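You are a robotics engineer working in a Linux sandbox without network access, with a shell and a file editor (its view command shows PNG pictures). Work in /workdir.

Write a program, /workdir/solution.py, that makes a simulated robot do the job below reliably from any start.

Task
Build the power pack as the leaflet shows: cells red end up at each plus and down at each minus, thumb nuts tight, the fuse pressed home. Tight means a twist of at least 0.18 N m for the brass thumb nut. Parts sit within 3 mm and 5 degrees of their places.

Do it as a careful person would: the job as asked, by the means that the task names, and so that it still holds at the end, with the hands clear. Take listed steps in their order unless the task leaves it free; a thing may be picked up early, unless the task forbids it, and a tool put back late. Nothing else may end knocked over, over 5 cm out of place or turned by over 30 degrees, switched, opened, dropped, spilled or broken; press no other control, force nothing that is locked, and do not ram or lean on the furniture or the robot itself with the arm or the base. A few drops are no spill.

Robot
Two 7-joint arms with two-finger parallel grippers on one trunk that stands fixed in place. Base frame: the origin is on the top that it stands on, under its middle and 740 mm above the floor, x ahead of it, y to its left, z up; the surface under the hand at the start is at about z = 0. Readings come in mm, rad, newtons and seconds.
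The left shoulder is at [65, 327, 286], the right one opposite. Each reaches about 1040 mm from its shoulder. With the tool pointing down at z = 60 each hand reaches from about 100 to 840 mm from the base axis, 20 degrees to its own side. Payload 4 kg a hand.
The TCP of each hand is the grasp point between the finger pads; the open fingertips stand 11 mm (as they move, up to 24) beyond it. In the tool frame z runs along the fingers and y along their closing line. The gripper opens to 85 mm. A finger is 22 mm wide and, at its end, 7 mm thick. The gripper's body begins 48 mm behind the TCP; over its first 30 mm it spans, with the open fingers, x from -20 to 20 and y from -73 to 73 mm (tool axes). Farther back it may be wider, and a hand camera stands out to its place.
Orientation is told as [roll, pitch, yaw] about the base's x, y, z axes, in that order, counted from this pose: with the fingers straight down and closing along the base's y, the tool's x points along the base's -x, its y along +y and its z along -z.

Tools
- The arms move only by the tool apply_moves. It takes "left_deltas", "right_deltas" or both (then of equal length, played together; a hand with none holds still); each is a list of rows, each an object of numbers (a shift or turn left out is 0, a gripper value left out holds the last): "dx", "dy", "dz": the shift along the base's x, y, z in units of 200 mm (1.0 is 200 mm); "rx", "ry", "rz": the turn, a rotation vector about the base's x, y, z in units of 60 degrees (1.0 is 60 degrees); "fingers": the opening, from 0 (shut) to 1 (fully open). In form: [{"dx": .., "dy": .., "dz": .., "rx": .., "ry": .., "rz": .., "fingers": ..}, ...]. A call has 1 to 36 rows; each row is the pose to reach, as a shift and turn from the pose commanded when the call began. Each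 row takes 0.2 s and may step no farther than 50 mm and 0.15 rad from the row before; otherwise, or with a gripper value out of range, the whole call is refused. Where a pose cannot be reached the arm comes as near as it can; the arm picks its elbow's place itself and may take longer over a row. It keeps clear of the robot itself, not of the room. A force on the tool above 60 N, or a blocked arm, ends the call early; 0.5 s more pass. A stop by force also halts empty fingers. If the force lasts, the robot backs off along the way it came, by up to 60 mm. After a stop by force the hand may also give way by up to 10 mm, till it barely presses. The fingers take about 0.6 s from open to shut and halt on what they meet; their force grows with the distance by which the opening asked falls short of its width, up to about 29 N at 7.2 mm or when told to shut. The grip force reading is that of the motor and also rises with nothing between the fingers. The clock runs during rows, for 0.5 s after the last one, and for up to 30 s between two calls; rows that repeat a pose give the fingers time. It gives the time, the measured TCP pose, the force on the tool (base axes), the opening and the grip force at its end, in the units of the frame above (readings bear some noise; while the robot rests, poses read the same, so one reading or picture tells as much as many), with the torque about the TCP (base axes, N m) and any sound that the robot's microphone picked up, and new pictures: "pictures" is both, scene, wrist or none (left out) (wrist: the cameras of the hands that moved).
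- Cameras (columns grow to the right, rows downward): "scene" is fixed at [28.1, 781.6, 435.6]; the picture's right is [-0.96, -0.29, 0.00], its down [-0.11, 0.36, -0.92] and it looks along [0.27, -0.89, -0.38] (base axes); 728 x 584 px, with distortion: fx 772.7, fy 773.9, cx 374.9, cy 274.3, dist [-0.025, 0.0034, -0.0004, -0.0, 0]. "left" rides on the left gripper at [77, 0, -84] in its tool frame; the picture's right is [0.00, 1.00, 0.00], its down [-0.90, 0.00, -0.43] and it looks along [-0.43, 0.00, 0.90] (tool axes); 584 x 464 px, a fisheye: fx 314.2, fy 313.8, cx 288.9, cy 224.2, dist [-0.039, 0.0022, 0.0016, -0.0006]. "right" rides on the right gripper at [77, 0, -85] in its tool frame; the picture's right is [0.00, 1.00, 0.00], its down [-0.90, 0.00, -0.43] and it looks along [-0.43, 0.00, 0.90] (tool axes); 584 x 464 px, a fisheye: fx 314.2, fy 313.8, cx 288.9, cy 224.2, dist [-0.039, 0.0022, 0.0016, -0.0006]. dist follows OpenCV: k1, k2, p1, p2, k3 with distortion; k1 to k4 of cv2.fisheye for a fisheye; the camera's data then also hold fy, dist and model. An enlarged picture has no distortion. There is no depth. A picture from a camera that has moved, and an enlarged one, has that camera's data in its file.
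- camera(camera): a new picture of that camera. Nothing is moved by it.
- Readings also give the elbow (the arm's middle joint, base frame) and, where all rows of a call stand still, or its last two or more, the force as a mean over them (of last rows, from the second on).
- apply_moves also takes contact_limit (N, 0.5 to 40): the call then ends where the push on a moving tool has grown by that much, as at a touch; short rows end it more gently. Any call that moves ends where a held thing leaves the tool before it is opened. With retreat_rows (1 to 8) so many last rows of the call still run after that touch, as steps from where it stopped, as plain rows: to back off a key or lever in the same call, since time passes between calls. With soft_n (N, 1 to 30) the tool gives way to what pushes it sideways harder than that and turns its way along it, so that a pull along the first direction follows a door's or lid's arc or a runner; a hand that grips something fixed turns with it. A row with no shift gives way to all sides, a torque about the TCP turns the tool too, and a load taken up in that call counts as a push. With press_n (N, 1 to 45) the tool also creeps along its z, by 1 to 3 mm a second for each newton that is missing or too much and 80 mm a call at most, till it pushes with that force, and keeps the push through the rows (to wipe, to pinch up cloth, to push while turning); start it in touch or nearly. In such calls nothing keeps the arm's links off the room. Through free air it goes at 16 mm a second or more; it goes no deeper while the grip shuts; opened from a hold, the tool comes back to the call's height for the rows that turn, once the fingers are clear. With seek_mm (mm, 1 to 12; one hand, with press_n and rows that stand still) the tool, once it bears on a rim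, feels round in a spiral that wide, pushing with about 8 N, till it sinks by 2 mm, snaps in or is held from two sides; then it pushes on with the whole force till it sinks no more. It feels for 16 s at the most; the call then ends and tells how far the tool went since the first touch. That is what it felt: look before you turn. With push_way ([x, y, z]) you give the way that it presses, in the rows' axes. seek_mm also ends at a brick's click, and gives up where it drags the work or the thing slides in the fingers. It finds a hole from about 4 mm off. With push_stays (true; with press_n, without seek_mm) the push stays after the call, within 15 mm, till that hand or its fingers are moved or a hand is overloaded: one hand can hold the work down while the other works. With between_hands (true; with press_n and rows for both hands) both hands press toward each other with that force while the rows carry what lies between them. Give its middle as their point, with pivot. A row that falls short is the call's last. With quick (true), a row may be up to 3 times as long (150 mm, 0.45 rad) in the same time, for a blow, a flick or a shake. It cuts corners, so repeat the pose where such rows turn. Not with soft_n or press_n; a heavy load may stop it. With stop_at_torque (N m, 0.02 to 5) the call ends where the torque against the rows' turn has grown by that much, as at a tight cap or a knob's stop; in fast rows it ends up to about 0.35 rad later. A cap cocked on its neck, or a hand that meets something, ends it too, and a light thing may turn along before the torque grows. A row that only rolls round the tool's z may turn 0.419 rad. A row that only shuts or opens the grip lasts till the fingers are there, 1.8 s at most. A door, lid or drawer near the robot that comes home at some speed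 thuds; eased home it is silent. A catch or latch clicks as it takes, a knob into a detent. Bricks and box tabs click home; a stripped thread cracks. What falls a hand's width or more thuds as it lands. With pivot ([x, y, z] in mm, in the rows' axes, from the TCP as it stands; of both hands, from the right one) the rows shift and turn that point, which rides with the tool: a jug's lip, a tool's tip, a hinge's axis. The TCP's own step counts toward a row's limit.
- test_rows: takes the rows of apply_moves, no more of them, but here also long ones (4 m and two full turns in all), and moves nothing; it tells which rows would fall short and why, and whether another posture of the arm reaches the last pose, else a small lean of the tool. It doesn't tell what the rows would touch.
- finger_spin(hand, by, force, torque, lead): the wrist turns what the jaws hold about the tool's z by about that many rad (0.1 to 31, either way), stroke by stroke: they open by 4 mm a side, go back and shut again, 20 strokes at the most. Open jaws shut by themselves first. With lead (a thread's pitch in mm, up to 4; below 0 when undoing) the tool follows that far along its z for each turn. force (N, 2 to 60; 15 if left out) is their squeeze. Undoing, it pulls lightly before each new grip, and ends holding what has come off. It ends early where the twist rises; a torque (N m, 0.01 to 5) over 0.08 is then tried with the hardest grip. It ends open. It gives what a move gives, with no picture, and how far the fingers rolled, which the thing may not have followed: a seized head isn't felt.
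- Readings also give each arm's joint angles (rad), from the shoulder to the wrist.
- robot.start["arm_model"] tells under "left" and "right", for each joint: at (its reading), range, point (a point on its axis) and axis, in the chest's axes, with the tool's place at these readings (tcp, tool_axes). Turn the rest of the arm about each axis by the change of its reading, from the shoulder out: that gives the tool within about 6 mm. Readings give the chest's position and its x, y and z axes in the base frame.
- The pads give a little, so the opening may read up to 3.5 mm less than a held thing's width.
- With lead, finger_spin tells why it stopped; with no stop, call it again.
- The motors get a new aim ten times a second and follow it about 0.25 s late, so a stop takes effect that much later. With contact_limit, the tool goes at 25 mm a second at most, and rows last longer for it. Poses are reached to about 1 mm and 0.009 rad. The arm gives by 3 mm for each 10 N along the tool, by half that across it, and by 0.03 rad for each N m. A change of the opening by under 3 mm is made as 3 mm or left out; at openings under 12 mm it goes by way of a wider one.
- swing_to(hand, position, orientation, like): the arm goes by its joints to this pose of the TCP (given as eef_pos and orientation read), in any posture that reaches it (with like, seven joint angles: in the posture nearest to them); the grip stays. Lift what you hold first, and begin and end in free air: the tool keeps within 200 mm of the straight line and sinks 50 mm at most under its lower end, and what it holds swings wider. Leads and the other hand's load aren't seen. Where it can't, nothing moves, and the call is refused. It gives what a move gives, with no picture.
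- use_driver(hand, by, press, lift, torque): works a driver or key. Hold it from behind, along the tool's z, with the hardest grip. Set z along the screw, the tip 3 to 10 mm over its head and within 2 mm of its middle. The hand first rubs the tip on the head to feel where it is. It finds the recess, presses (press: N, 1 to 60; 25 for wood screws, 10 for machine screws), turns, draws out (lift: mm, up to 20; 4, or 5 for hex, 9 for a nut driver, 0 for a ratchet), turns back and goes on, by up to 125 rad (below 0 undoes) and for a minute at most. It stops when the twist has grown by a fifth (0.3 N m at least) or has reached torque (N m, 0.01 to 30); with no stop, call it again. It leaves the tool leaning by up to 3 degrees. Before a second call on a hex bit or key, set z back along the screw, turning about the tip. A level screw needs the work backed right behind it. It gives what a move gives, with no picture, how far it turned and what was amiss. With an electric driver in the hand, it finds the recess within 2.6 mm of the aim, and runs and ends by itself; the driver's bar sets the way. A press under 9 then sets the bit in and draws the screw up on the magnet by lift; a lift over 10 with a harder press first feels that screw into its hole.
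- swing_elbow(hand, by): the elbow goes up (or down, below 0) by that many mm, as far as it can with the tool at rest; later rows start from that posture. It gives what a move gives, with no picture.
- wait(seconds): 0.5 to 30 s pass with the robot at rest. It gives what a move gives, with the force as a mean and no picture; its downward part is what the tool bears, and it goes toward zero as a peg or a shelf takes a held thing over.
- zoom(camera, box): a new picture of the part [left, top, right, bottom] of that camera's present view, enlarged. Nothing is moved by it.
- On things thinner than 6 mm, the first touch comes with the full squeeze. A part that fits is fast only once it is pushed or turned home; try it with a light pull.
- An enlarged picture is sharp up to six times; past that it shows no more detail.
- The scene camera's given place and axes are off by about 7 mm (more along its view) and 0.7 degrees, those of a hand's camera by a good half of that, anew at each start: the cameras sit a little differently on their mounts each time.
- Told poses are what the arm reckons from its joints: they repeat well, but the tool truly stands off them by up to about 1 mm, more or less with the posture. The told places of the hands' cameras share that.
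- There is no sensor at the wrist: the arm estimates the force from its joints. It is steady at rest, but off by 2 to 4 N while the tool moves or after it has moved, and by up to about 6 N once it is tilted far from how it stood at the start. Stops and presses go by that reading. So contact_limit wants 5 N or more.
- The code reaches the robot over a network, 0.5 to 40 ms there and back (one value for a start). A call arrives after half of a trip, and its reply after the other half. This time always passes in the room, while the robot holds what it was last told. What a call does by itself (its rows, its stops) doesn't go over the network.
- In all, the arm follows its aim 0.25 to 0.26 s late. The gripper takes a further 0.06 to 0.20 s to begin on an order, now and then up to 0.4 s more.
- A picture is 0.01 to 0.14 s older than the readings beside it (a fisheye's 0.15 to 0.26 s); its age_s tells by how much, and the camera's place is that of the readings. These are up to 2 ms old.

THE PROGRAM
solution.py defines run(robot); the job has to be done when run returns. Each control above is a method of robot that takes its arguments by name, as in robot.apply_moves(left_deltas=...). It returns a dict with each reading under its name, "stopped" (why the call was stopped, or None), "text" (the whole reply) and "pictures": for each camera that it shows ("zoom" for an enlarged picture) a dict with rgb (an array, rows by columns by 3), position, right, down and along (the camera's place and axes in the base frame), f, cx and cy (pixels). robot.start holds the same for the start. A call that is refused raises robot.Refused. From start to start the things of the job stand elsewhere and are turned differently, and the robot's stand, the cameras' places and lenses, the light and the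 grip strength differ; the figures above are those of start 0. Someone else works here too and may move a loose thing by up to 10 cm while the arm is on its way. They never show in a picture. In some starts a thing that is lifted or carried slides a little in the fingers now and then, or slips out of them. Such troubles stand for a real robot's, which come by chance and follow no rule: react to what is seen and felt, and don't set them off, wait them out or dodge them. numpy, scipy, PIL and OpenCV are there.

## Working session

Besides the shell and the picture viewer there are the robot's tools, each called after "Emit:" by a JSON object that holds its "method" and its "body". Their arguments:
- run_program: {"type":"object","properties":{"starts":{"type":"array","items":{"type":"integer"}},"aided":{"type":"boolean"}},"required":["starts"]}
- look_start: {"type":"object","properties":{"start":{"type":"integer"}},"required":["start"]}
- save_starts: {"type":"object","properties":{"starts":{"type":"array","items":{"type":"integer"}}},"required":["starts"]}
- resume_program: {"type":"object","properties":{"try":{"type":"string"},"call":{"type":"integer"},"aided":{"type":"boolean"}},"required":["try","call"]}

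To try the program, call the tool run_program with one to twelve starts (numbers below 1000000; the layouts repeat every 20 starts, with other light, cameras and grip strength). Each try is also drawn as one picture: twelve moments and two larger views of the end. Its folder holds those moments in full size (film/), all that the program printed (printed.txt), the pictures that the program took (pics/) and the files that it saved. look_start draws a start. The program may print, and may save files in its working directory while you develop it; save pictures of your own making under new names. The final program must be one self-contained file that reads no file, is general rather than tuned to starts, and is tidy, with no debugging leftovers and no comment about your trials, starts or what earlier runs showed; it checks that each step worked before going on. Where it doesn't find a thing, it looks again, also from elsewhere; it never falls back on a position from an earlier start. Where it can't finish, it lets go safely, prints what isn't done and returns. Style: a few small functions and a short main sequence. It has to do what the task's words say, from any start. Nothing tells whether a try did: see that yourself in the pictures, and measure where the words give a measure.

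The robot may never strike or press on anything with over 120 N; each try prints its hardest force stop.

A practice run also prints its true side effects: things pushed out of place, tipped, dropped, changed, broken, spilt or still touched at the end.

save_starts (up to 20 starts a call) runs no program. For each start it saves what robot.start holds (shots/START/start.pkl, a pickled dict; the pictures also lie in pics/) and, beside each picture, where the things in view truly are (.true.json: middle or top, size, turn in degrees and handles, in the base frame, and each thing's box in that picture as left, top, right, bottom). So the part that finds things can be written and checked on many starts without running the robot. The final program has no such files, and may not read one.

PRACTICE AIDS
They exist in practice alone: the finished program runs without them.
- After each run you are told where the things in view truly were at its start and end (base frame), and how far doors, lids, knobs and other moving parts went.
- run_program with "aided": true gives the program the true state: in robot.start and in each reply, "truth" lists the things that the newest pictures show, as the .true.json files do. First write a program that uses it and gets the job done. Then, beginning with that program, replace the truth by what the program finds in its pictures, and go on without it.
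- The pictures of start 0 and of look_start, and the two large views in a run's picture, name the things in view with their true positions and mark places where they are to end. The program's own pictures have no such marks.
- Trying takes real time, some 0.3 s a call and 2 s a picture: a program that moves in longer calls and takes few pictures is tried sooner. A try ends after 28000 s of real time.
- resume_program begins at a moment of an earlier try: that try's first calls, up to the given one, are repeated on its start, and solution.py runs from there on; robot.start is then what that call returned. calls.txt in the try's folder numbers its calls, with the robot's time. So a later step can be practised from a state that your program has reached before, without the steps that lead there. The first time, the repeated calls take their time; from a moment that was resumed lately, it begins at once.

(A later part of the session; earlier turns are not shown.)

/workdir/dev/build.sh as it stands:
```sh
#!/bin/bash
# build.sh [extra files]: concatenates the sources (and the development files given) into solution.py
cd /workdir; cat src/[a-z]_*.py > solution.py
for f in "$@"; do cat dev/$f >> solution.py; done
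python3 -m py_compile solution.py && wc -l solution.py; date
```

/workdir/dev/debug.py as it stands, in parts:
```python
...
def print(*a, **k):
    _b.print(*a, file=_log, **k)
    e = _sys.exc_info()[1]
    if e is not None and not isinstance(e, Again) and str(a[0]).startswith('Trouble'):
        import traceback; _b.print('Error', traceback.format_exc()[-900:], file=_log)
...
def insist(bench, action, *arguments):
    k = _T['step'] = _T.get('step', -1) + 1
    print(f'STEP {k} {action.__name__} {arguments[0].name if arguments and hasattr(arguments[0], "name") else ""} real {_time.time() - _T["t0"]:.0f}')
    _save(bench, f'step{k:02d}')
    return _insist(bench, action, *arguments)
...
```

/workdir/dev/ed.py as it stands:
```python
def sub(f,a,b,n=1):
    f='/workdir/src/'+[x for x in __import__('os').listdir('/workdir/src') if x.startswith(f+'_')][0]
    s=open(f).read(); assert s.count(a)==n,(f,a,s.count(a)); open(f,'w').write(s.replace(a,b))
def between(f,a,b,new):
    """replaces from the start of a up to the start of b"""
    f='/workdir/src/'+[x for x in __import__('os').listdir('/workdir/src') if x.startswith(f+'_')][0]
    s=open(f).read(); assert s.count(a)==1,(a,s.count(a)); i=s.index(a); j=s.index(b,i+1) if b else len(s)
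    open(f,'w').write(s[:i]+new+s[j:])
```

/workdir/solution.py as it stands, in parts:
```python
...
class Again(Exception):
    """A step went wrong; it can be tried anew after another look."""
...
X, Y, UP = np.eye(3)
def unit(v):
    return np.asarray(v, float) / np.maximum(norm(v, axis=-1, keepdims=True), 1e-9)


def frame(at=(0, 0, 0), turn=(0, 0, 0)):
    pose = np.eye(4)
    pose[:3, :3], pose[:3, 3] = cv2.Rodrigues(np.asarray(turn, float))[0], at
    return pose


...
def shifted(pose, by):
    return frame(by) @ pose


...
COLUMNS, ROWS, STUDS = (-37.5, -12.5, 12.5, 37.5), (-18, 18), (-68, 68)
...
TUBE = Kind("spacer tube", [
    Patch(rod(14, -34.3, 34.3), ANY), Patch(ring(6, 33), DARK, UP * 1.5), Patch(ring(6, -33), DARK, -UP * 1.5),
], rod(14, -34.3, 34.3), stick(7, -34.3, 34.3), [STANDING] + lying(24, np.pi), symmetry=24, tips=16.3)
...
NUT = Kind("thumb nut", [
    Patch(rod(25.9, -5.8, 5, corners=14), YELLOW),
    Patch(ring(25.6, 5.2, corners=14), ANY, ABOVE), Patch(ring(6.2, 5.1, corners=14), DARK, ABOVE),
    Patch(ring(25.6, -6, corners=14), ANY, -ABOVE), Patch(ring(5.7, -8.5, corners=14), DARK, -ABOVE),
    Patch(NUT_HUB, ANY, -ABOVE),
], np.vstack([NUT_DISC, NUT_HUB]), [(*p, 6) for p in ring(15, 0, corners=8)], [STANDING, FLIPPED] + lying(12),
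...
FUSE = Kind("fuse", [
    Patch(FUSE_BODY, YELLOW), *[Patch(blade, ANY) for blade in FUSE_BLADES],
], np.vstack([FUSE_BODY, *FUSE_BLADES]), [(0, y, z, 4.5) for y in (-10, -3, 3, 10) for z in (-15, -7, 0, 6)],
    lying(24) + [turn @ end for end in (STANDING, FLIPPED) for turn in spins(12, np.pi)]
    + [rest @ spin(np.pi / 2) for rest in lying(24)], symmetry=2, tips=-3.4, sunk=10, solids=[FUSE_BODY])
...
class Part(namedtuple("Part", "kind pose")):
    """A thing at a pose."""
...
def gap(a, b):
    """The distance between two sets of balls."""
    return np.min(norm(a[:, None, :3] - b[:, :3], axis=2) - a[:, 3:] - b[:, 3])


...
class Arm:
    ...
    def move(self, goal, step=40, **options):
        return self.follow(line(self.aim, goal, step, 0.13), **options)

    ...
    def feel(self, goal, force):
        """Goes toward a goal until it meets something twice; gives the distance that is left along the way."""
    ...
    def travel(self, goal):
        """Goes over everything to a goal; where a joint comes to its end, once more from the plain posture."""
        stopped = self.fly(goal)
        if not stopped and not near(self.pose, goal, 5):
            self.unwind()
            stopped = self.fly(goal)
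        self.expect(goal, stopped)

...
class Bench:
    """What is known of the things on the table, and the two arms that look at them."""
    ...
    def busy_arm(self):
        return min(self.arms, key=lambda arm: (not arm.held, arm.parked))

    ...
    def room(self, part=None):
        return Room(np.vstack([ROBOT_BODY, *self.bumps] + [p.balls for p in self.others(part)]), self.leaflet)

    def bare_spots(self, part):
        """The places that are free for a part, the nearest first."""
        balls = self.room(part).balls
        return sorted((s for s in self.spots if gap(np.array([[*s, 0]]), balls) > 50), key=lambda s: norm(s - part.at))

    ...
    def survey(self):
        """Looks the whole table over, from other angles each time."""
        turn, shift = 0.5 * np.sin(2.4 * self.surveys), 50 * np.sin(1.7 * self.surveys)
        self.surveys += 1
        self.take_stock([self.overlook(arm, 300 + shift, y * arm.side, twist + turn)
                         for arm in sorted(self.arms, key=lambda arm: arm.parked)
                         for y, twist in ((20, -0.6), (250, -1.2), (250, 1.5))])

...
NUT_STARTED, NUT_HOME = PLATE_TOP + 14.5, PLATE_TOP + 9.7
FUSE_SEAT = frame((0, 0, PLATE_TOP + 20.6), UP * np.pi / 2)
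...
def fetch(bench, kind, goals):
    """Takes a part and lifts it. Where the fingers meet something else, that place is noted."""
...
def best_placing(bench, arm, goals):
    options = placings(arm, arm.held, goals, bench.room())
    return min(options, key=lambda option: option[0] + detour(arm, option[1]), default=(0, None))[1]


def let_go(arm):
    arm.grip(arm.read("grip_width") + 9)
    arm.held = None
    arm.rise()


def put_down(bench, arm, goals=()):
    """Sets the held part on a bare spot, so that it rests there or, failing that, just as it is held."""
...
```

```bash
cd /workdir && L=runs/053_start226/log.txt; sed -n '23,42p;205,216p' $L | cut -c1-260; echo ...; sed -n '300,308p;412,424p;508,518p' $L | cut -c1-300
```

```text
STEP 14 plug_fuse  real 1069
SAVED step14 at call 28
  #29 1687.6 r apply n11  p[207.  -44.4 152.1] o[  0.3  -0.2 -35.2] F[1.3 0.8 0.5] M[-0.1   0.34  0.03] w38.1/0.1 q[ 0.6  0.3 -0.7  2.1  0.3  0.8  1.1]
  fit4 contact plate s=0.93 at[206.47 -45.2   76.92] d[-0.67 -1.07 -0.95] turn[0.  0.4 0.1] z[0. 0. 1.]
  #32 1689.9 r apply n1  p[207.3 -44.7 152.2] o[  0.3  -0.1 -35.3] F[1.3 1.  0.5] M[-0.13  0.32  0.03] w85.2/0.0 q[ 0.5  0.3 -0.7  2.1  0.3  0.8  1.1]
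  #33 1691.9 r apply n5 {'contact_limit': 7} p[206.9 -45.4 114.8] o[ -0.1   0.1 -35.3] F[0.4 0.1 0.7] M[ 0.11  0.23 -0.06] w85.2/0.0 q[ 0.6  0.4 -0.6  2.2  0.4  0.7  1. ]
  FEEL left 0.2
  #34 1693.2 r apply n1  p[206.9 -45.4 114.8] o[ -0.1   0.  -35.3] F[0.3 0.1 0.7] M[ 0.11  0.23 -0.07] w8.8/37.3 q[ 0.6  0.4 -0.6  2.2  0.4  0.7  1. ]
  #35 1694.3 r apply n3  p[206.7 -45.2 144.9] o[ -0.1   0.1 -35.3] F[0.1 0.5 0.4] M[-0.2   0.02 -0.2 ] w8.8/37.6 q[ 0.6  0.4 -0.7  2.1  0.3  0.8  1.1]
  #36 1696.1 r apply n6  p[260.3  79.7  74. ] o[ -0.1   0.2 -35.2] F[1.7 0.  1.3] M[-0.09  0.33 -0.08] w8.8/38.2 q[ 0.8  0.7 -0.5  1.8  0.5  0.8  1. ]
  #37 1698.6 r apply n7 {'contact_limit': 6} p[260.2  79.7  33.8] o[ -0.1   0.2 -35.3] F[1.4 0.2 1.3] M[-0.06  0.28  0.15] w8.8/38.1 q[ 0.8  0.8 -0.5  1.8  0.5  0.7  0.9] stopped in row 7 (right hand): F changed by as much as was asked; the commanded pose now 
  #38 1699.5 r apply n1 {'contact_limit': 6} p[260.2  79.6  33.8] o[ -0.1   0.2 -35.3] F[0.7 0.  1.9] M[-0.1   0.18  0.03] w8.8/37.6 q[ 0.8  0.8 -0.5  1.8  0.5  0.7  0.9] stopped in row 1 (right hand): F changed by as much as was asked; the commanded pose now 
  FEEL left 7.8
  #39 1700.6 r apply n1  p[260.1  79.5  33.7] o[ -0.1   0.2 -35.3] F[1.1 0.5 0.8] M[-0.09  0.22  0.03] w17.7/0.1 q[ 0.8  0.8 -0.5  1.8  0.5  0.7  0.9]
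  #40 1702.8 r apply n8  p[261.1  80.  138.9] o[ -0.1   0.2 -35.3] F[-0.4 -0.5 -0.5] M[ 0.05  0.25 -0.02] w17.7/0.1 q[ 0.7  0.6 -0.6  1.7  0.4  0.9  1. ]
  PLAN fuse [259.85  79.85  23.52] [206.55 -45.17  97.52] ('right', 0.71, 'lean', 0, 0) 0.3s 
  #42 1706.2 r apply n14  p[261.3  79.4 133.9] o[  -0.2   -0.2 -125.4] F[1.6 0.6 0.7] M[-0.11  0.25 -0.08] w17.7/0.1 q[ 1.   0.6 -0.2  1.7  0.1  0.9 -0.3]
  fit5 fuse s=0.00 at[259.85  79.85  23.52] d[0. 0. 0.] turn[0. 0. 0.] z[ 0.01 -0.    1.  ]
  fit6 fuse s=0.00 at[259.85  79.85  23.52] d[0. 0. 0.] turn[0. 0. 0.] z[0.01 0.   1.  ]
  fit7 fuse s=0.00 at[259.85  79.85  23.52] d[0. 0. 0.] turn[0. 0. 0.] z[ 0.01 -0.    1.  ]
  fit170 fuse s=0.43 at[283.26  63.7   24.24] d[-0.18 -0.29 -0.  ] turn[-0.  -0.  -0.8] z[-0.8   0.59 -0.12]
  fit171 fuse s=0.52 at[282.91  61.71  18.52] d[-0.19 -1.05 -2.82] turn[1.  0.8 2.7] z[-0.83  0.54 -0.1 ]
  fit172 fuse s=0.45 at[282.89  61.67  18.54] d[-0.96  1.81 -1.46] turn[ 0.6  0.9 -3.4] z[-0.84  0.54 -0.11]
  fit173 blades s=0.23 at[280.15  65.79  18.6 ] d[0.28 0.53 0.  ] turn[ 0.  -0.  -1.5] z[ 0. -0. -1.]
  PLAN fuse [286.6   56.07  21.28] [206.55 -45.17  97.52] None 0.0s 
  PLAN fuse [286.6   56.07  21.28] [280.   60.    8.3] None 0.1s 
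  #45 1719.6 r apply n1  p[261.   79.9 133.9] o[  -0.2   -0.2 -125.3] F[1.4 0.7 0.7] M[-0.07  0.24 -0.12] w0.0/30.6 q[ 1.   0.6 -0.2  1.7  0.1  0.9 -0.3]
  #46 1721.5 r apply n7  p[286.4  88.9  89.9] o[  0.2   0.1 -90. ] F[ 3.   0.9 -1.2] M[-0.09  0.46 -0.15] w0.0/30.3 q[ 0.9  0.7 -0.3  1.7  0.3  0.8  0.3]
  #47 1724.4 r apply n8 {'contact_limit': 7} p[287.1  89.   29.1] o[  0.1   0.1 -90. ] F[ 0.8 -0.3  1.2] M[-0.02  0.    0.1 ] w0.0/30.4 q[ 0.9  0.8 -0.3  1.7  0.3  0.7  0.2]
  FEEL left -0.9
  #48 1726.9 r apply n7 {'contact_limit': 7} p[287.3  38.9  31.6] o[  0.2   0.2 -90.1] F[1.4 2.3 1.3] M[-0.37  0.43 -0.11] w0.0/30.5 q[ 0.8  0.7 -0.3  1.9  0.3  0.6  0.2]
Trouble: no fuse is within reach.
...
  PLAN fuse [264.6   33.39   4.3 ] [340.   40.    8.3] ('right', 18.29, 'lean', 0, 0) 6.0s 
  #81 1805.1 r apply n1  p[ 165.4 -600.2  329.9] o[  0.1   0.  108.9] F[ 0.7  0.9 -1.3] M[-0.12  0.2  -0.19] w42.0/0.0 q[-0.3 -0.1  0.8  1.8  0.1  1.4 -0.1]
  #82 1810.2 r apply n23  p[261.4  36.4 133.7] o[   0.    -0.2 -126.3] F[ 1.6  0.  -1.6] M[ 0.01  0.34 -0.19] w42.0/0.0 q[ 0.9  0.5 -0.2  1.9  0.1  0.8 -0.3]
  #83 1811.3 r apply n3  p[261.4  36.5  51.9] o[   0.    -0.2 -126.3] F[2.  0.6 0.8] M[0.06 0.47 0.03] w42.0/0.1 q[ 0.9  0.6 -0.2  1.9  0.2  0.6 -0.3]
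  #84 1812.0 r apply n1  p[260.4  35.6  53.5] o[   0.2    0.3 -125.8] F[0.9 0.5 0.1] M[ 0.05  0.27 -0.01] w42.0/0.0 q[ 1.   0.6 -0.2  1.9  0.2  0.6 -0.3]
  #85 1813.7 r apply n4 {'contact_limit': 7} p[260.3  35.5  25.4] o[   0.2    0.3 -125.8] F[1.  1.  1.5] M[-0.17  0.22  0.03] w42.0/0.1 q[ 1.   0.7 -0.1  2.   0.2  0.5 -0.3]
  FEEL left 0.9
  #86 1814.8 r apply n1  p[260.4  35.7  25.6] o[   0.2    0.3 -125.8] F[0.7 1.6 1.8] M[-0.35  0.28 -0.2 ] w29.9/37.8 q[ 1.   0.7 -0.1  2.   0.2  0.5 -0.3]
  #87 1816.9 r apply n9  p[260.8  35.8 134.1] o[   0.2    0.4 -125.8] F[ 0.2 -0.4 -1.4] M[-0.04  0.   -0.08] w0.0/24.7 q[ 0.9  0.5 -0.2  1.9  0.1  0.8 -0.3] stopped in row 9 (right hand): the held thing left the tool; the commanded pose is now the measured one
  PLAN fuse [204.89  83.51   4.3 ] [280.   80.    8.3] ('right', 15.98, 'lean', 10, 10) 8.1s 
  #129 1905.7 r apply n1  p[210.1  82.5 134.2] o[ -0.2  -0.2 120.1] F[ 0.4 -0.1  0.8] M[-0.18  0.25 -0.11] w41.7/0.1 q[ 1.1  0.5 -0.1  1.8  0.1  0.8 -2.3]
  #130 1906.8 r apply n3  p[193.3 102.3 131. ] o[  0.1   9.9 121.6] F[-0.9 -0.4  0.7] M[ 0.04  0.03 -0.13] w41.7/0.1 q[ 1.3  0.6 -0.   1.6  0.2  1.  -2.5]
  #131 1907.8 r apply n2  p[200.8  90.5  53. ] o[  0.1   9.9 121.5] F[ 0.9 -0.9 -0.9] M[-0.02  0.21 -0.08] w41.7/0.1 q[ 1.3  0.7 -0.   1.7  0.2  0.8 -2.5]
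  #132 1909.3 r apply n4 {'contact_limit': 7} p[203.3  86.8  26.2] o[  0.1   9.9 121.5] F[-0.6 -0.8  1.1] M[ 0.07 -0.07 -0.03] w41.1/0.1 q[ 1.3  0.8 -0.   1.7  0.2  0.8 -2.5]
  FEEL left 0.1
  #133 1910.5 r apply n1  p[203.2  86.8  26.1] o[  0.1   9.9 121.5] F[-0.6 -0.8  1.3] M[ 0.09  0.01 -0.02] w29.2/38.3 q[ 1.3  0.8 -0.   1.7  0.2  0.8 -2.5]
  #134 1912.8 r apply n9  p[202.7  87.1 147. ] o[  0.1   9.8 121.5] F[ 0.9  1.3 -1.9] M[-0.28  0.06 -0.12] w29.2/37.4 q[ 1.3  0.6 -0.   1.6  0.2  1.1 -2.4]
  fit304 fuse s=0.74 at[204.04  84.14 124.62] d[-0.81  0.24  0.29] turn[-0.   0.2  0.1] z[ 0.52 -0.85  0.  ]
  fit305 fuse s=0.96 at[203.76  84.59 123.66] d[-1.51  0.24  0.59] turn[-0.1 -0.1  0. ] z[ 0.52 -0.85 -0.  ]
  HELD fuse s=0.96 d [-1.51  0.24  0.59] turn [-0.1 -0.1  0. ]
  #137 1922.8 r apply n30  p[230.1  85.7 144.4] o[  3.6   6.2 149.2] F[-1.2  1.7 -0.7] M[-0.34  0.06 -0.08] w0.0/19.6 q[ 1.1  0.6 -0.2  1.7  0.2  1.  -1.9] heard: thud stopped in row 5 (right hand): the held thing left the tool; the commanded pose is now the measured one
Trouble: the right hand did not get there: stopped in row 5 (right hand): the held thing left the tool; the commanded pose is now the measured one.
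  PLAN fuse [189.98 111.67   4.3 ] [206.43 -45.36  96.99] None 4.1s 
  PLAN fuse [189.98 111.67   4.3 ] [260.   80.    8.3] ('right', 14.3, 'lean', 0, 0) 4.2s 
  #171 2003.6 r apply n1  p[ 165.1 -599.7  330.1] o[  0.2   0.  108.8] F[ 1.3  1.4 -1.3] M[-0.37  0.32 -0.01] w41.1/0.1 q[-0.6 -0.1  0.6  1.8  0.   1.4 -0.1]
  #172 2008.6 r apply n22  p[190.4 111.7 133.6] o[  0.1   0.2 137.6] F[-2.   0.   1.5] M[-0.07 -0.01  0.12] w41.1/0.1 q[ 1.1  0.6 -0.3  1.7  0.2  0.9 -2.2]
  #173 2009.7 r apply n3  p[190.5 111.7  53.2] o[  0.1   0.2 137.7] F[-0.1  0.7 -0.5] M[-0.31  0.26 -0.04] w41.1/0.1 q[ 1.1  0.7 -0.3  1.8  0.3  0.7 -2.3]
  #174 2011.6 r apply n4 {'contact_limit': 7} p[190.3 111.9  29.6] o[ -0.1   0.1 137.6] F[-0.7  2.1  1.1] M[-0.39 -0.12 -0.14] w41.1/0.1 q[ 1.1  0.8 -0.2  1.8  0.3  0.6 -2.3] stopped in row 4 (right hand): F changed by as much as was asked; the commanded pose now lies on the row's line, as far along
  #175 2012.6 r apply n1 {'contact_limit': 7} p[190.2 112.   29.4] o[ -0.4   0.1 137.6] F[-1.1  3.1 -0.4] M[-0.47 -0.12 -0.06] w41.1/0.2 q[ 1.1  0.8 -0.2  1.8  0.3  0.6 -2.3] stopped in row 1 (right hand): F changed by as much as was asked; the commanded pose now lies on the row's line, as far along
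  FEEL left 4.8
  #176 2013.3 r apply n1  p[190.5 112.1  29.6] o[  0.1  -0.1 137.6] F[-0.2  2.3 -0.3] M[-0.44  0.05  0.04] w41.1/0.3 q[ 1.1  0.8 -0.2  1.8  0.3  0.6 -2.3]
Trouble: the fingers did not close on the fuse.
  #177 2014.2 r apply n1  p[189.6 111.4  29.4] o[  0.1  -0.1 137.6] F[-1.1  2.  -1.5] M[-0.4   0.16 -0.05] w45.2/0.0 q[ 1.1  0.8 -0.2  1.8  0.3  0.6 -2.3]
```

```bash
cd /workdir && cat src/e_plan.py; sed -n 1,224p src/d_arm.py
```

```text
# ---------------------------------------------------------------- choosing a grasp

LEANS = np.radians([0, 10, -10, 20, -20, 30, -30, 42, -42, 50, -50])
PLAY = 12
ROBOT_BODY = np.array([(60, y, z, 52) for y in (-330, 330) for z in range(0, 340, 30)]
                      + [(x, 0, z, 42) for x in (0, 30) for z in (30, 70, 100)]
                      + [(0, 0, z, 25) for z in range(130, 500, 30)], float)
Room = namedtuple("Room", "balls leaflet")
Plan = namedtuple("Plan", "cost arm part grasp end")


def finger_pose(part, across, down, lean):
    """The tool pose that has the pads' bite on the part's middle, or on the half that will be its upper one."""
    square, tool = axes(part.at, across, down), frame(turn=Y * lean)
    low, high = bounds(apply(inv(square) @ part.pose, part.kind.hold))
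    tip = fingertip(high[1] - low[1])
    pad = apply(tool, np.mgrid[-11:12:2, 0:1, tip - 36:tip + 1:2].reshape(3, -1).T)
    deepest = -part.kind.tips if part.upright else min(8, high[2] - 1.2)
    middle = 0 if part.upright else np.sin(lean) * low[0] * 0.4
    sink = deepest - pad[:, 2].max()
    bite = pad[pad[:, 2] + sink > low[2]].mean(0)
    return square @ shifted(tool, (middle - bite[0], (low[1] + high[1]) / 2, sink))


def grasps(part, along):
    """Every way to take a part: the part so turned as its symmetry allows, and the tool pose.

    A standing part is taken across its y axis. A lying one is taken by its ends, or by its sides at the share
    `along` of its length from the middle.
    """
    options = [Part(part.kind, part.pose @ turn) for turn in part.kind.turns[:(len(part.kind.turns) + 1) // 2]]
    levelest = min(abs(option.pose[2, 1]) for option in options)
    for turned in (option for option in options if abs(option.pose[2, 1]) < levelest + 0.06):
        x, y, z = turned.pose[:3, :3].T
        down = min((z, -z) if part.upright else (x, -x, y, -y), key=lambda v: v[2])
        sides = ([y] if part.upright else [z]) * (not along) + [np.cross(down, z)] * (not part.upright)
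        for side, way, lean in product(sides, (1, -1), LEANS):
            yield turned, shifted(finger_pose(turned, side * way, down, lean), z * along * np.ptp(part.kind.hold[:, 2]))


def lean_of(tool):
    return angle_between(tool[:3, 2], -UP)


def backed_off(tool, by):
    return tool @ frame((0, 0, -by))


def hover_over(grasp):
    return backed_off(grasp, max(45, (CARRY + 24 - grasp[2, 3]) * np.cos(lean_of(grasp))))


def clearance(tool, opening, room):
    """The least gap between the hand and the things round it, the table and the leaflet, which leans back."""
    blocks = np.array(hand_blocks(opening))
    low, high = blocks.min(1), blocks.max(1)
    centres = apply(inv(tool), room.balls[:, :3])[:, None]
    gaps = norm(np.maximum(np.maximum(low - centres, centres - high), 0), axis=2) - room.balls[:, 3:]
    edges = np.linspace(blocks[:, ::2], blocks[:, 1::2], 12, axis=1)
    ahead, aside, up = np.moveaxis(apply(tool, edges) - room.leaflet, -1, 0)
    before_leaflet = np.maximum(0.7 * up - ahead - 12, np.maximum(abs(aside) - LEAFLET_WIDTH / 2 - 40, up - 310))
    return min(gaps.min(), up[2:].min() - 10, before_leaflet.min())


def awkwardness(arm, poses, opening, room):
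    """The cost of these poses by the hand's lean, joints and clearance; infinite where it cannot be there."""
    if poses[0][2, 2] > -0.6 or abs(poses[0][2, 1]) > 0.5:
        return np.inf
    total = (lean_of(poses[0]) / 0.35) ** 2 + sum(arm.strain(pose) for pose in poses) / 2
    for pose in poses:
        room_left = clearance(pose, opening, room) if total < np.inf else 0
        total += np.inf if room_left < 0 else max(0, 8 - room_left) ** 2 / 12
    return total


def placings(arm, held, goals, room):
    """The cost and the tool pose for each goal at which the hand can set down what it holds, the best first."""
    opening, release, options = held.span + PLAY, inv(held.pose), []
    for extra, goal in goals:
        tool = goal @ release
        options.append((extra + awkwardness(arm, [tool, shifted(tool, UP * 60)], opening, room), tool))
    return sorted((option for option in options if option[0] < np.inf), key=lambda option: option[0])


def detour(arm, tool):
    """The cost of getting to a pose from where the hand is."""
    return 0.7 * arm.parked + min(1, norm(turn_between(arm.aim, tool))) / 2


def cheapest(options):
    """Of options that begin with their cost, the rest of the best one."""
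    cost, *choice = min(options, key=lambda option: option[0], default=[np.inf])
    if cost == np.inf:
        raise Again("neither hand can get there")
    return choice


def make_plans(arms, part, goals, room, along=0):
    """The ways to take a part and bring it to one of the goals (a cost and a pose each), the best first."""
    plans, ends = [], {}
    for arm, (turned, grasp) in product(arms, list(grasps(part, along))):
        held = Part(part.kind, inv(grasp) @ turned.pose)
        way = [grasp, backed_off(grasp, 25), hover_over(grasp), shifted(grasp, UP * (CARRY - part.low))]
        picking = awkwardness(arm, way, held.span + PLAY, room) + detour(arm, grasp) + 2 * abs(held.pose[1, 2])
        if picking < np.inf:
            key, twist = (arm.name, *np.round(held.pose[:3, :3] * 20).ravel()), arm.posture(grasp)[3]
            if key not in ends:
                ends[key] = [(cost, end, arm.posture(end)[3]) for cost, end in placings(arm, held, goals, room)]
            mine = [Plan(picking + cost + abs(twist - last) / 8, arm, turned, grasp, end)
                    for cost, end, last in ends[key]]
            plans += sorted(mine, key=lambda plan: plan.cost)[:7:3]
    return sorted(plans, key=lambda plan: plan.cost)


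# ---------------------------------------------------------------- the arms

UPPER_ARM, FOREARM, HAND = 421, 314, 309.5
DOWN = frame(turn=Y * np.pi)
CARRY, PLAIN_POSTURE = 110, [0, 0.4, 0, 1.5, 0, 1.3, 0]
ROW = ("dx", "dy", "dz", "rx", "ry", "rz")


def fingertip(opening):
    """How far the fingertips stand beyond the TCP."""
    return np.sqrt(57.15 ** 2 - (opening / 2 - 6.2) ** 2) - 33.15


def hand_blocks(opening):
    """The hand as blocks in the tool frame: two fingers first, then their links, body, wrist and camera."""
    tip = fingertip(opening)
    fingers = [block(22, 7.5, tip - 38, tip, 0, side * (opening / 2 + 3.75)) for side in (-1, 1)]
    links = [block(28, 26, -48, tip - 22, 0, side * (opening / 2 + 13)) for side in (-1, 1)]
    return fingers + links + [block(40, 142, -100, -42), block(92, 92, -360, -85), block(76, 48, -122, -72, 72)]


class Arm:
    def __init__(self, robot, name, readings):
        self.robot, self.name, self.readings = robot, name, readings
        self.side = 1 if name == "left" else -1
        self.shoulder = np.array([60.0, 330 * self.side, 286])
        self.lens = lens = self.call("camera", camera=name)["pictures"][name]
        self.mount = self.told_mount = inv(self.pose) @ axes(lens["position"], unit(lens["down"]), unit(lens["along"]))
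        self.aim, self.held, self.parked = self.pose, None, False

    @property
    def pose(self):
        pose = frame(self.read("eef_pos"))
        pose[:3, :3] = Rotation.from_euler("xyz", self.read("orientation")).as_matrix()
        return pose @ DOWN

    def read(self, what):
        return np.array(self.readings[f"{self.name}_{what}"], float)

    def call(self, control, **arguments):
        try:
            reply = getattr(self.robot, control)(**arguments)
        except self.robot.Refused as refusal:
            raise Again(f"the robot refused: {refusal}")
        self.readings.update(reply)
        return reply

    def wrist_axes(self, wrist, way):
        """With the elbow straight up: the wrist's bend, its axis, and how far that is rolled from level."""
        out = wrist - self.shoulder
        level, reach = unit(np.cross(UP, out)), norm(out)
        dip = np.arccos(np.clip((FOREARM ** 2 + reach ** 2 - UPPER_ARM ** 2) / (2 * FOREARM * reach), -1, 1))
        forearm = apply(frame(turn=level * dip), unit(out))
        axis = unit(np.cross(forearm, way))
        return angle_between(forearm, way), axis, angle_between(axis, level)

    def posture(self, pose):
        """The shoulder-to-wrist distance and the wrist's roll, bend and twist at a pose."""
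        way = pose[:3, 2]
        wrist = pose[:3, 3] - HAND * way
        bend, axis, roll = self.wrist_axes(wrist, way)
        twist = np.arctan2(pose[:3, 0] @ axis, pose[:3, 0] @ np.cross(way, axis))
        return norm(wrist - self.shoulder), roll, bend, twist

    def strain(self, pose):
        """Zero for an easy pose, more near the joints' ends, infinite beyond them."""
        reach, roll, bend, twist = self.posture(pose)
        room = min((reach - 252) / 30, (722 - reach) / 30, (2.3 - roll) / 0.8,
                   (bend - 0.3) / 0.3, (1.95 - bend) / 0.2, (2.9 - abs(twist)) / 0.5)
        return np.inf if room < 0 else max(0, 1 - room) * 2

    def flight(self, start, goal):
        """Poses from start to goal that keep the wrist off the shoulder and twist it the way that it can go."""
        first, last = self.posture(start)[3], self.posture(goal)[3]
        here = norm(start[:2, 3] - self.pose[:2, 3]) < 1
        if here and abs(first + self.side * self.read("joint angles")[6]) > 4:
            first -= np.sign(first) * 2 * np.pi
        ends = np.array([apply(pose, -UP * HAND) - self.shoulder for pose in (start, goal)])
        nearest, narrowest, poses = min(280, *norm(ends, axis=1)), min(260, *norm(ends[:, :2], axis=1)), []
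        for t in np.linspace(0, 1, 160):
            way = unit(start[:3, 2] * (1 - t) + goal[:3, 2] * t)
            wrist = start[:3, 3] * (1 - t) + goal[:3, 3] * t - HAND * way
            out = wrist - self.shoulder
            radius = np.sqrt(max(narrowest ** 2, nearest ** 2 - out[2] ** 2))
            wrist[:2] += unit(out[:2]) * max(0, radius - norm(out[:2]))
            axis = self.wrist_axes(wrist, way)[1]
            poses.append(axes(wrist + HAND * way, -axis, way) @ spin(-(first * (1 - t) + last * t)))
        return poses

    def route(self, start, goal, height):
        """Up to the height, across, and down to the goal."""
        over_start, over_goal = (shifted(p, UP * max(0, height - p[2, 3])) for p in (start, goal))
        return thin_out(line(start, over_start) + self.flight(over_start, over_goal) + line(over_goal, goal), start)

    def rows(self, poses, **extra):
        changes = [np.r_[(p[:3, 3] - self.aim[:3, 3]) / 200, turn_between(self.aim, p) / (np.pi / 3)] for p in poses]
        return {f"{self.name}_deltas": [dict(zip(ROW, change.tolist()), **extra) for change in changes]}

    def play(self, poses, opening=None, **options):
        """One call's rows. They count from the pose last commanded, which is known better than it can be read."""
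        fingers = {} if opening is None else {"fingers": float(np.clip(opening / 85, 0, 1))}
        stopped = self.call("apply_moves", **self.rows(poses, **fingers), **options)["stopped"]
        fell_short = not near(self.pose, poses[-1], 8) and norm(self.read("force")) < 12
        self.aim = self.pose if stopped or fell_short else poses[-1]
        return stopped

    def follow(self, poses, **options):
        """Goes through the poses as far as it can; tells why it was stopped, if it was."""
        for i in range(0, len(poses), 36):
            part = poses[i:i + 36]
            stopped = self.play(part, **options)
            if stopped or self.aim is not part[-1]:
                return stopped
        return None

    def move(self, goal, step=40, **options):
        return self.follow(line(self.aim, goal, step, 0.13), **options)

    def reach(self, goal, step=40, **options):
        """A straight move through free air."""
        self.expect(goal, self.move(goal, step, **options))
        self.aim = between(self.aim, self.pose, 0.2 if near(self.pose, goal, 1.2) else 1)
        if not near(self.aim, goal, 1):
            self.expect(goal, self.move(goal))

    def expect(self, goal, stopped):
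        if stopped or not near(self.pose, goal, 5):
            raise Again(f"the {self.name} hand did not get there: {stopped or 'out of reach'}")

    def feel(self, goal, force):
        """Goes toward a goal until it meets something twice; gives the distance that is left along the way."""
        way = unit(goal[:3, 3] - self.aim[:3, 3])
        for _ in range(2):
            stopped = self.move(goal, 8, contact_limit=force)
            left = (goal[:3, 3] - self.pose[:3, 3]) @ way
            if not stopped or left < 3.5:
                break
        return left

    def height(self, pose):
        """The TCP height at which the hand and its load clear everything on the table."""
        points = np.vstack(hand_blocks(20) + ([self.held.body] if self.held else []))
        return CARRY - (points @ pose[2, :3]).min()

    def fly(self, goal):
        start = self.aim
        return self.follow(self.route(start, goal, max(self.height(start), self.height(goal))) + [goal])

    def travel(self, goal):
        """Goes over everything to a goal; where a joint comes to its end, once more from the plain posture."""
        stopped = self.fly(goal)
        if not stopped and not near(self.pose, goal, 5):
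            self.unwind()
            stopped = self.fly(goal)
        self.expect(goal, stopped)

    def unwind(self):
        """Swings the arm, high above the table, into its plain posture."""
        self.move(shifted(self.aim, UP * max(0, 300 - self.aim[2, 3])))
        goal = self.pointing_down(np.array([340, 200 * self.side, 330]), 0)
        angles = Rotation.from_matrix((goal @ DOWN)[:3, :3]).as_euler("xyz")
        self.call("swing_to", hand=self.name, position=goal[:3, 3].tolist(), orientation=angles.tolist(),
                  like=PLAIN_POSTURE)
        self.aim = self.pose

    def rise(self):
        """Straight up to where the hand and its load clear everything; the first part slowly."""
        heights = np.r_[8, 16, np.arange(30, self.height(self.aim) - self.aim[2, 3] + 15, 15)]
        self.follow([shifted(self.aim, UP * height) for height in heights])

    def pointing_down(self, at, twist):
        """The upright tool pose at a point with the camera away from the shoulder, then twisted."""
        return axes(at, unit(np.cross(at - self.shoulder, UP)), -UP) @ spin(twist * self.side)

    def can_follow(self, poses):
        poses = poses[::-1][::-(-len(poses) // 36)][::-1]
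        return "short" not in self.call("test_rows", **self.rows(poses))["text"]

    def grip(self, opening):
        self.play([self.aim], opening)

    def holds(self, part):
        return -4 < self.read("grip_width") - part.span < 2.5

    def view(self, control="camera", **box):
        """The view from this hand once it is at rest, in which the hand hides all that it covers or borders on."""
        self.call("wait", seconds=0.5)
        picture, = self.call(control, camera=self.name, **box)["pictures"].values()
        hand = apply(self.pose, hand_blocks(self.read("grip_width") - 1)[:5])
        return View(picture, self.pose, self.mount).behind(hand, 60)

    def zoom(self, points, margin=8):
        """An enlarged picture of the points and of `margin` mm round them."""
        local = apply(inv(self.pose @ self.mount), points)
        low, high = bounds(to_pixels(self.lens, local))
        half = max(44, (high - low).max() / 2 + margin * self.lens["f"] / norm(local, axis=1).mean())
        size = np.array(self.lens["rgb"].shape[1::-1]) - 1
        middle = np.clip((low + high) / 2, 20, size - 20)
        box = np.r_[np.maximum(middle - half, 0), np.minimum(middle + half, size)]
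        return self.view("zoom", box=box.tolist())


def near(a, b, within):
    return apart(a, b) < within and norm(turn_between(a, b)) < within / 110


def between(a, b, share):
    return frame(a[:3, 3] * (1 - share) + b[:3, 3] * share, turn_between(a, b) * share) @ shifted(a, -a[:3, 3])


def line(start, goal, step=2, turn_step=0.01):
    count = int(max(apart(start, goal) / step, norm(turn_between(start, goal)) / turn_step)) + 1
    return [between(start, goal, (i + 1) / count) for i in range(count)]


def thin_out(poses, start):
    """Keeps as few of the closely spaced poses as give steps that a row can take, and fills in any leap."""
    kept = [start]
    for before, pose in zip([start] + poses, poses):
        if apart(kept[-1], pose) > 42 or np.sum(kept[-1][:3, :3] * pose[:3, :3]) < 1 + 2 * np.cos(0.13):
            kept += line(kept[-1], before, 43, 0.135)
    return kept[1:] + line(kept[-1], poses[-1], 43, 0.135)
```

```bash
cd /workdir && L=runs/053_start226/log.txt; sed -n '500,507p' $L | cut -c1-120; sed -n '700,707p' $L | cut -c1-200; n=$(sed -n '446,507p' $L | grep -o '^  fit[0-9]*' | head -1 | tr -dc 0-9); echo $n; python dev/tile.py 2 560 runs/053_start226/fit171.jpg runs/053_start226/fit$(printf %03d $n).jpg; grep -n "BOARD_TOP *[,=]" src/a_shapes.py | head -3; python - <<'EOF'
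import json,glob
f=sorted(glob.glob('/workdir/shots/*/pics/*.true.json'))
seen=set()
for p in f:
    for t in json.load(open(p)) if isinstance(json.load(open(p)),list) else json.load(open(p)).get('things',[]):
        if 'board' in t.get('name','') and t['name'] not in seen:
            seen.add(t['name']); print(p,t)
EOF
```

```text
  fit360 fuse s=0.76 at[189.79 111.87   4.15] d[-8.21 10.37 -8.15] turn[-0.  -0.   2.6] z[ 0.74 -0.67  0.  ]
  fit361 fuse s=0.45 at[199.45 100.06  11.4 ] d[-0.05  1.16 -0.9 ] turn[-0.  -0.   2.4] z[ 0.74 -0.68  0.  ]
  fit362 fuse s=0.39 at[202.19 100.91  12.09] d[-0.31  2.   -0.21] turn[-0.  -0.   2.8] z[ 0.74 -0.67  0.  ]
  fit363 fuse s=0.76 at[189.98 111.67   4.3 ] d[ 0. -0. -0.] turn[-0. -0.  0.] z[ 0.74 -0.67  0.  ]
  fit364 fuse s=0.90 at[189.07 112.59   3.89] d[-0.7   0.7  -0.24] turn[-0.8 -0.7 -0.1] z[ 0.74 -0.68  0.02]
  fit365 blades s=0.45 at[216.91  85.    18.6 ] d[-0.38  0.02  0.  ] turn[-0.   0.   0.1] z[ 0. -0. -1.]
  #168 1993.3 l apply n23  p[164.1 599.7 330.1] o[   0.     0.  -108.8] F[ 0.5 -3.5  1.3] M[ 0.54  0.28 -0.23] w85.2/0.1
  test_rows right right hand would fall short: row 14, 15, 16, 17, 18, 19, 20, 21, 22, 23, 24 (row 14: joint 6, 7 at its
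  #250 2194.7 l apply n23  p[164.6 599.7 330.5] o[   0.2    0.  -108.6] F[-1.  -2.5  0.3] M[ 0.47 -0.1  -0.08] w85.2/0.2 q[-0.1 -0.1  1.   1.8  0.1  1.4 -0.2]
  #251 2196.1 r apply n1  p[ 165.7 -599.9  329.8] o[  0.1   0.  109.1] F[0.  0.1 2. ] M[ 0.04  0.18 -0.06] w0.0/27.6 q[-0.5 -0.1  0.7  1.8  0.   1.4 -0.1]
  #252 2202.0 r apply n27  p[155.9 131.5  86.4] o[   0.1   -0.2 -119.7] F[-0.7  0.   0.5] M[-0.13  0.09 -0.01] w0.0/27.7 q[ 1.1  0.7 -0.4  1.7  0.4  0.8 -0.6]
  #253 2205.1 r apply n8 {'contact_limit': 7} p[156.1 131.7  31.2] o[   0.1   -0.2 -119.7] F[0.5 0.9 1.9] M[-0.18  0.18 -0.13] w0.0/27.2 q[ 1.1  0.8 -0.4  1.7  0.4  0.7 -0.7] stopped in row 8 (right h
  #254 2206.1 r apply n1 {'contact_limit': 7} p[156.  131.7  31.2] o[   0.1   -0.2 -120.2] F[1.  0.1 2.1] M[-0.08  0.36 -0.09] w0.0/27.6 q[ 1.1  0.8 -0.4  1.7  0.4  0.7 -0.7] stopped in row 1 (right h
  FEEL left 4.5
  #255 2208.6 r apply n7 {'contact_limit': 7} p[200.2 106.9  33.5] o[   0.    -0.2 -119.7] F[-1.4  1.8 -1.6] M[-0.4  -0.01 -0.2 ] w0.0/27.0 q[ 1.   0.8 -0.4  1.8  0.4  0.7 -0.6]
Trouble: no fuse is within reach.
307
98:BOARD_TOP, BLOCK_TOP, PLATE_TOP, STUD_TOP, CELL_MIDDLE, LEAFLET_WIDTH = 8, 27, 76.8, 89.4, 40.3, 420
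/workdir/shots/12/pics/000_left.true.json {'name': 'pack cells board', 'centre': [326.0, 287.0, 12.0], 'size': [240.0, 300.0, 24.0], 'yaw': -89.0, 'tilt': 0, 'foot_top_z': [0.0, 24.0], 'box': [221, -29, 475, 212]}
/workdir/shots/14/pics/000_left.true.json {'name': 'pack parts board', 'centre': [331.0, -303.0, 14.0], 'size': [240.0, 300.0, 28.0], 'yaw': -91.0, 'tilt': 0, 'foot_top_z': [0.0, 28.0], 'box': [-51, -34, 131, 204]}
```

View /workdir/dev/v.png

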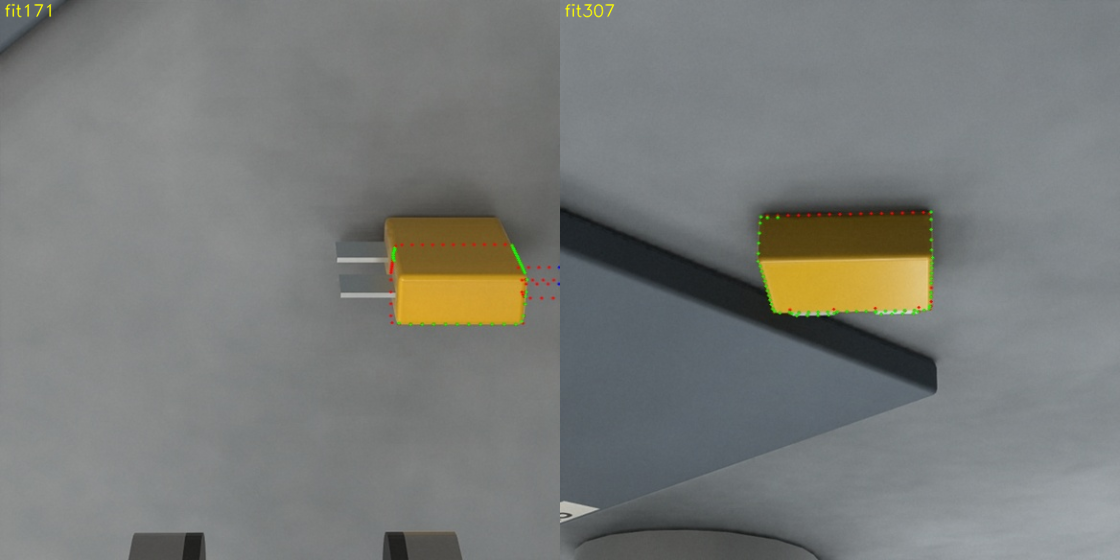

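```bash
cd /workdir && python - <<'EOF'
import sys; sys.path.insert(0,'dev')
from ed import sub
sub('g','''    arm.feel(start, 7)
    arm.move(shifted(arm.aim, UP * 2 + way * 50), 8, contact_limit=7)
''','''    if arm.feel(start, 7) < 2:
        arm.move(shifted(arm.aim, UP * 2 + way * 50), 8, contact_limit=7)
    else:
        arm.move(shifted(arm.aim, way * 50), 1.5, press_n=5)
        arm.aim = arm.pose
''')
sub('g','''    """Slides a part that cannot be grasped toward the middle of the table with the shut fingertips."""''',
'''    """Slides a part that cannot be grasped toward the middle of the table with the shut fingertips.

    Where they land on a board, they press down lightly as they go, so as not to pass over the part.
    """''')
sub('g','''        put_down(bench, arm)
    else:
        let_go(arm)
''','''        put_down(bench, arm)
        raise Again("the fuse had fallen into its holder")
    let_go(arm)
''')
EOF
cat > dev/exp19.py <<'EOF'
# development only: lays parts right beside a board's edge and fetches them again
def run(robot):
    bench = Bench(robot); insist(bench, set_up)
    rng = np.random.default_rng(int(abs(bench.arms[0].mount[:3, 3]).sum() * 1e4))
    tubes = sorted((p.at for p in bench.loose if p.kind is TUBE), key=lambda a: a[1])
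    mid, inward = (tubes[0] + tubes[1]) / 2 * (1, 1, 0), unit((tubes[1] - tubes[0]) * (1, 1, 0))
    along = np.cross(inward, UP)
    for kind, seat, dist in ((FUSE, FUSE_SEAT, (17, 23)), (NUT, frame((STUDS[0], 0, NUT_STARTED)), (14.5, 18)), (FUSE, FUSE_SEAT, (17, 23))):
        balls = bench.chassis.balls
        cands = [mid + inward * (120 + rng.uniform(*dist)) + along * x for x in rng.permutation(np.arange(-140, 141, 10))]
        spot = next((s for s in cands if gap(np.array([[*s, 0]]), bench.room().balls) > 45), cands[0])
        rest = next(r for r in kind.rests if (Part(kind, r).top < 10 if kind is FUSE else r[2, 2] > 0.9))
        base = rng.uniform(0.5, 1.07)
        flats = [r for r in kind.rests if kind is FUSE and Part(kind, r).top < 10][:1] or [rest]
        goals = [(0, frame(spot + UP * 9, UP * (base + k * np.pi / 2)) @ r @ t) for k in range(4) for r in flats for t in kind.turns]
        def lay(b):
            arm = b.busy_arm if b.busy_arm.held else fetch(b, kind, goals)
            tool = best_placing(b, arm, goals)
            if tool is None:
                put_down(b, arm, goals); raise Again('no placing')
            arm.travel(shifted(tool, UP * 40)); arm.feel(tool, 6); let_go(arm)
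        ok = insist(bench, lay)
        def take(b):
            if not b.attempt: raise Again('look first')
            if b.attempt > 7: return
            part = min((p for p in b.loose if p.kind is kind), key=lambda p: norm(p.at - spot))
            b.loose = [p for p in b.loose if p.kind is not kind or p is part]
            arm = b.busy_arm if b.busy_arm.held else fetch(b, kind, [(0, b.chassis.pose @ seat @ t) for t in kind.turns])
            _b.print('  taken', kind.name, 'laid', ok, spot[:2].round(), 'attempt', b.attempt)
            b.spots = [s for s in b.spots if norm(s[:2] - spot[:2]) > 60]
            put_down(b, arm, [(0, frame(s) @ r) for s in b.bare_spots(part)[:3] for r in flats])
        insist(bench, take)
        if bench.attempt > 7: _b.print('  NOT taken', kind.name, spot[:2].round())
        bench.bumps = []
        bench.loose = []; bench.survey()
    insist(bench, clear_away)
EOF
dev/build.sh debug.py exp19.py; python -c "
import solution as s
print([(round(s.Part(s.FUSE,r).top,1)) for r in s.FUSE.rests][:30], len(s.NUT.rests), s.NUT.width, s.NUT.tips, s.Part(s.NUT,s.NUT.rests[0]).top)"; rm -f log.txt
```

```text
1748 solution.py
[np.float64(8.6), np.float64(8.6), np.float64(8.6), np.float64(8.6), np.float64(8.6), np.float64(8.6), np.float64(8.6), np.float64(8.6), np.float64(8.6), np.float64(8.6), np.float64(8.6), np.float64(8.6), np.float64(8.6), np.float64(8.6), np.float64(8.6), np.float64(8.6), np.float64(8.6), np.float64(8.6), np.float64(8.6), np.float64(8.6), np.float64(8.6), np.float64(8.6), np.float64(8.6), np.float64(8.6), np.float64(30.3), np.float64(30.3), np.float64(30.3), np.float64(30.3), np.float64(30.3), np.float64(30.3)] 14 25.348125716727417 -2.4 14.899999999999999
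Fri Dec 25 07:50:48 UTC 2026
```

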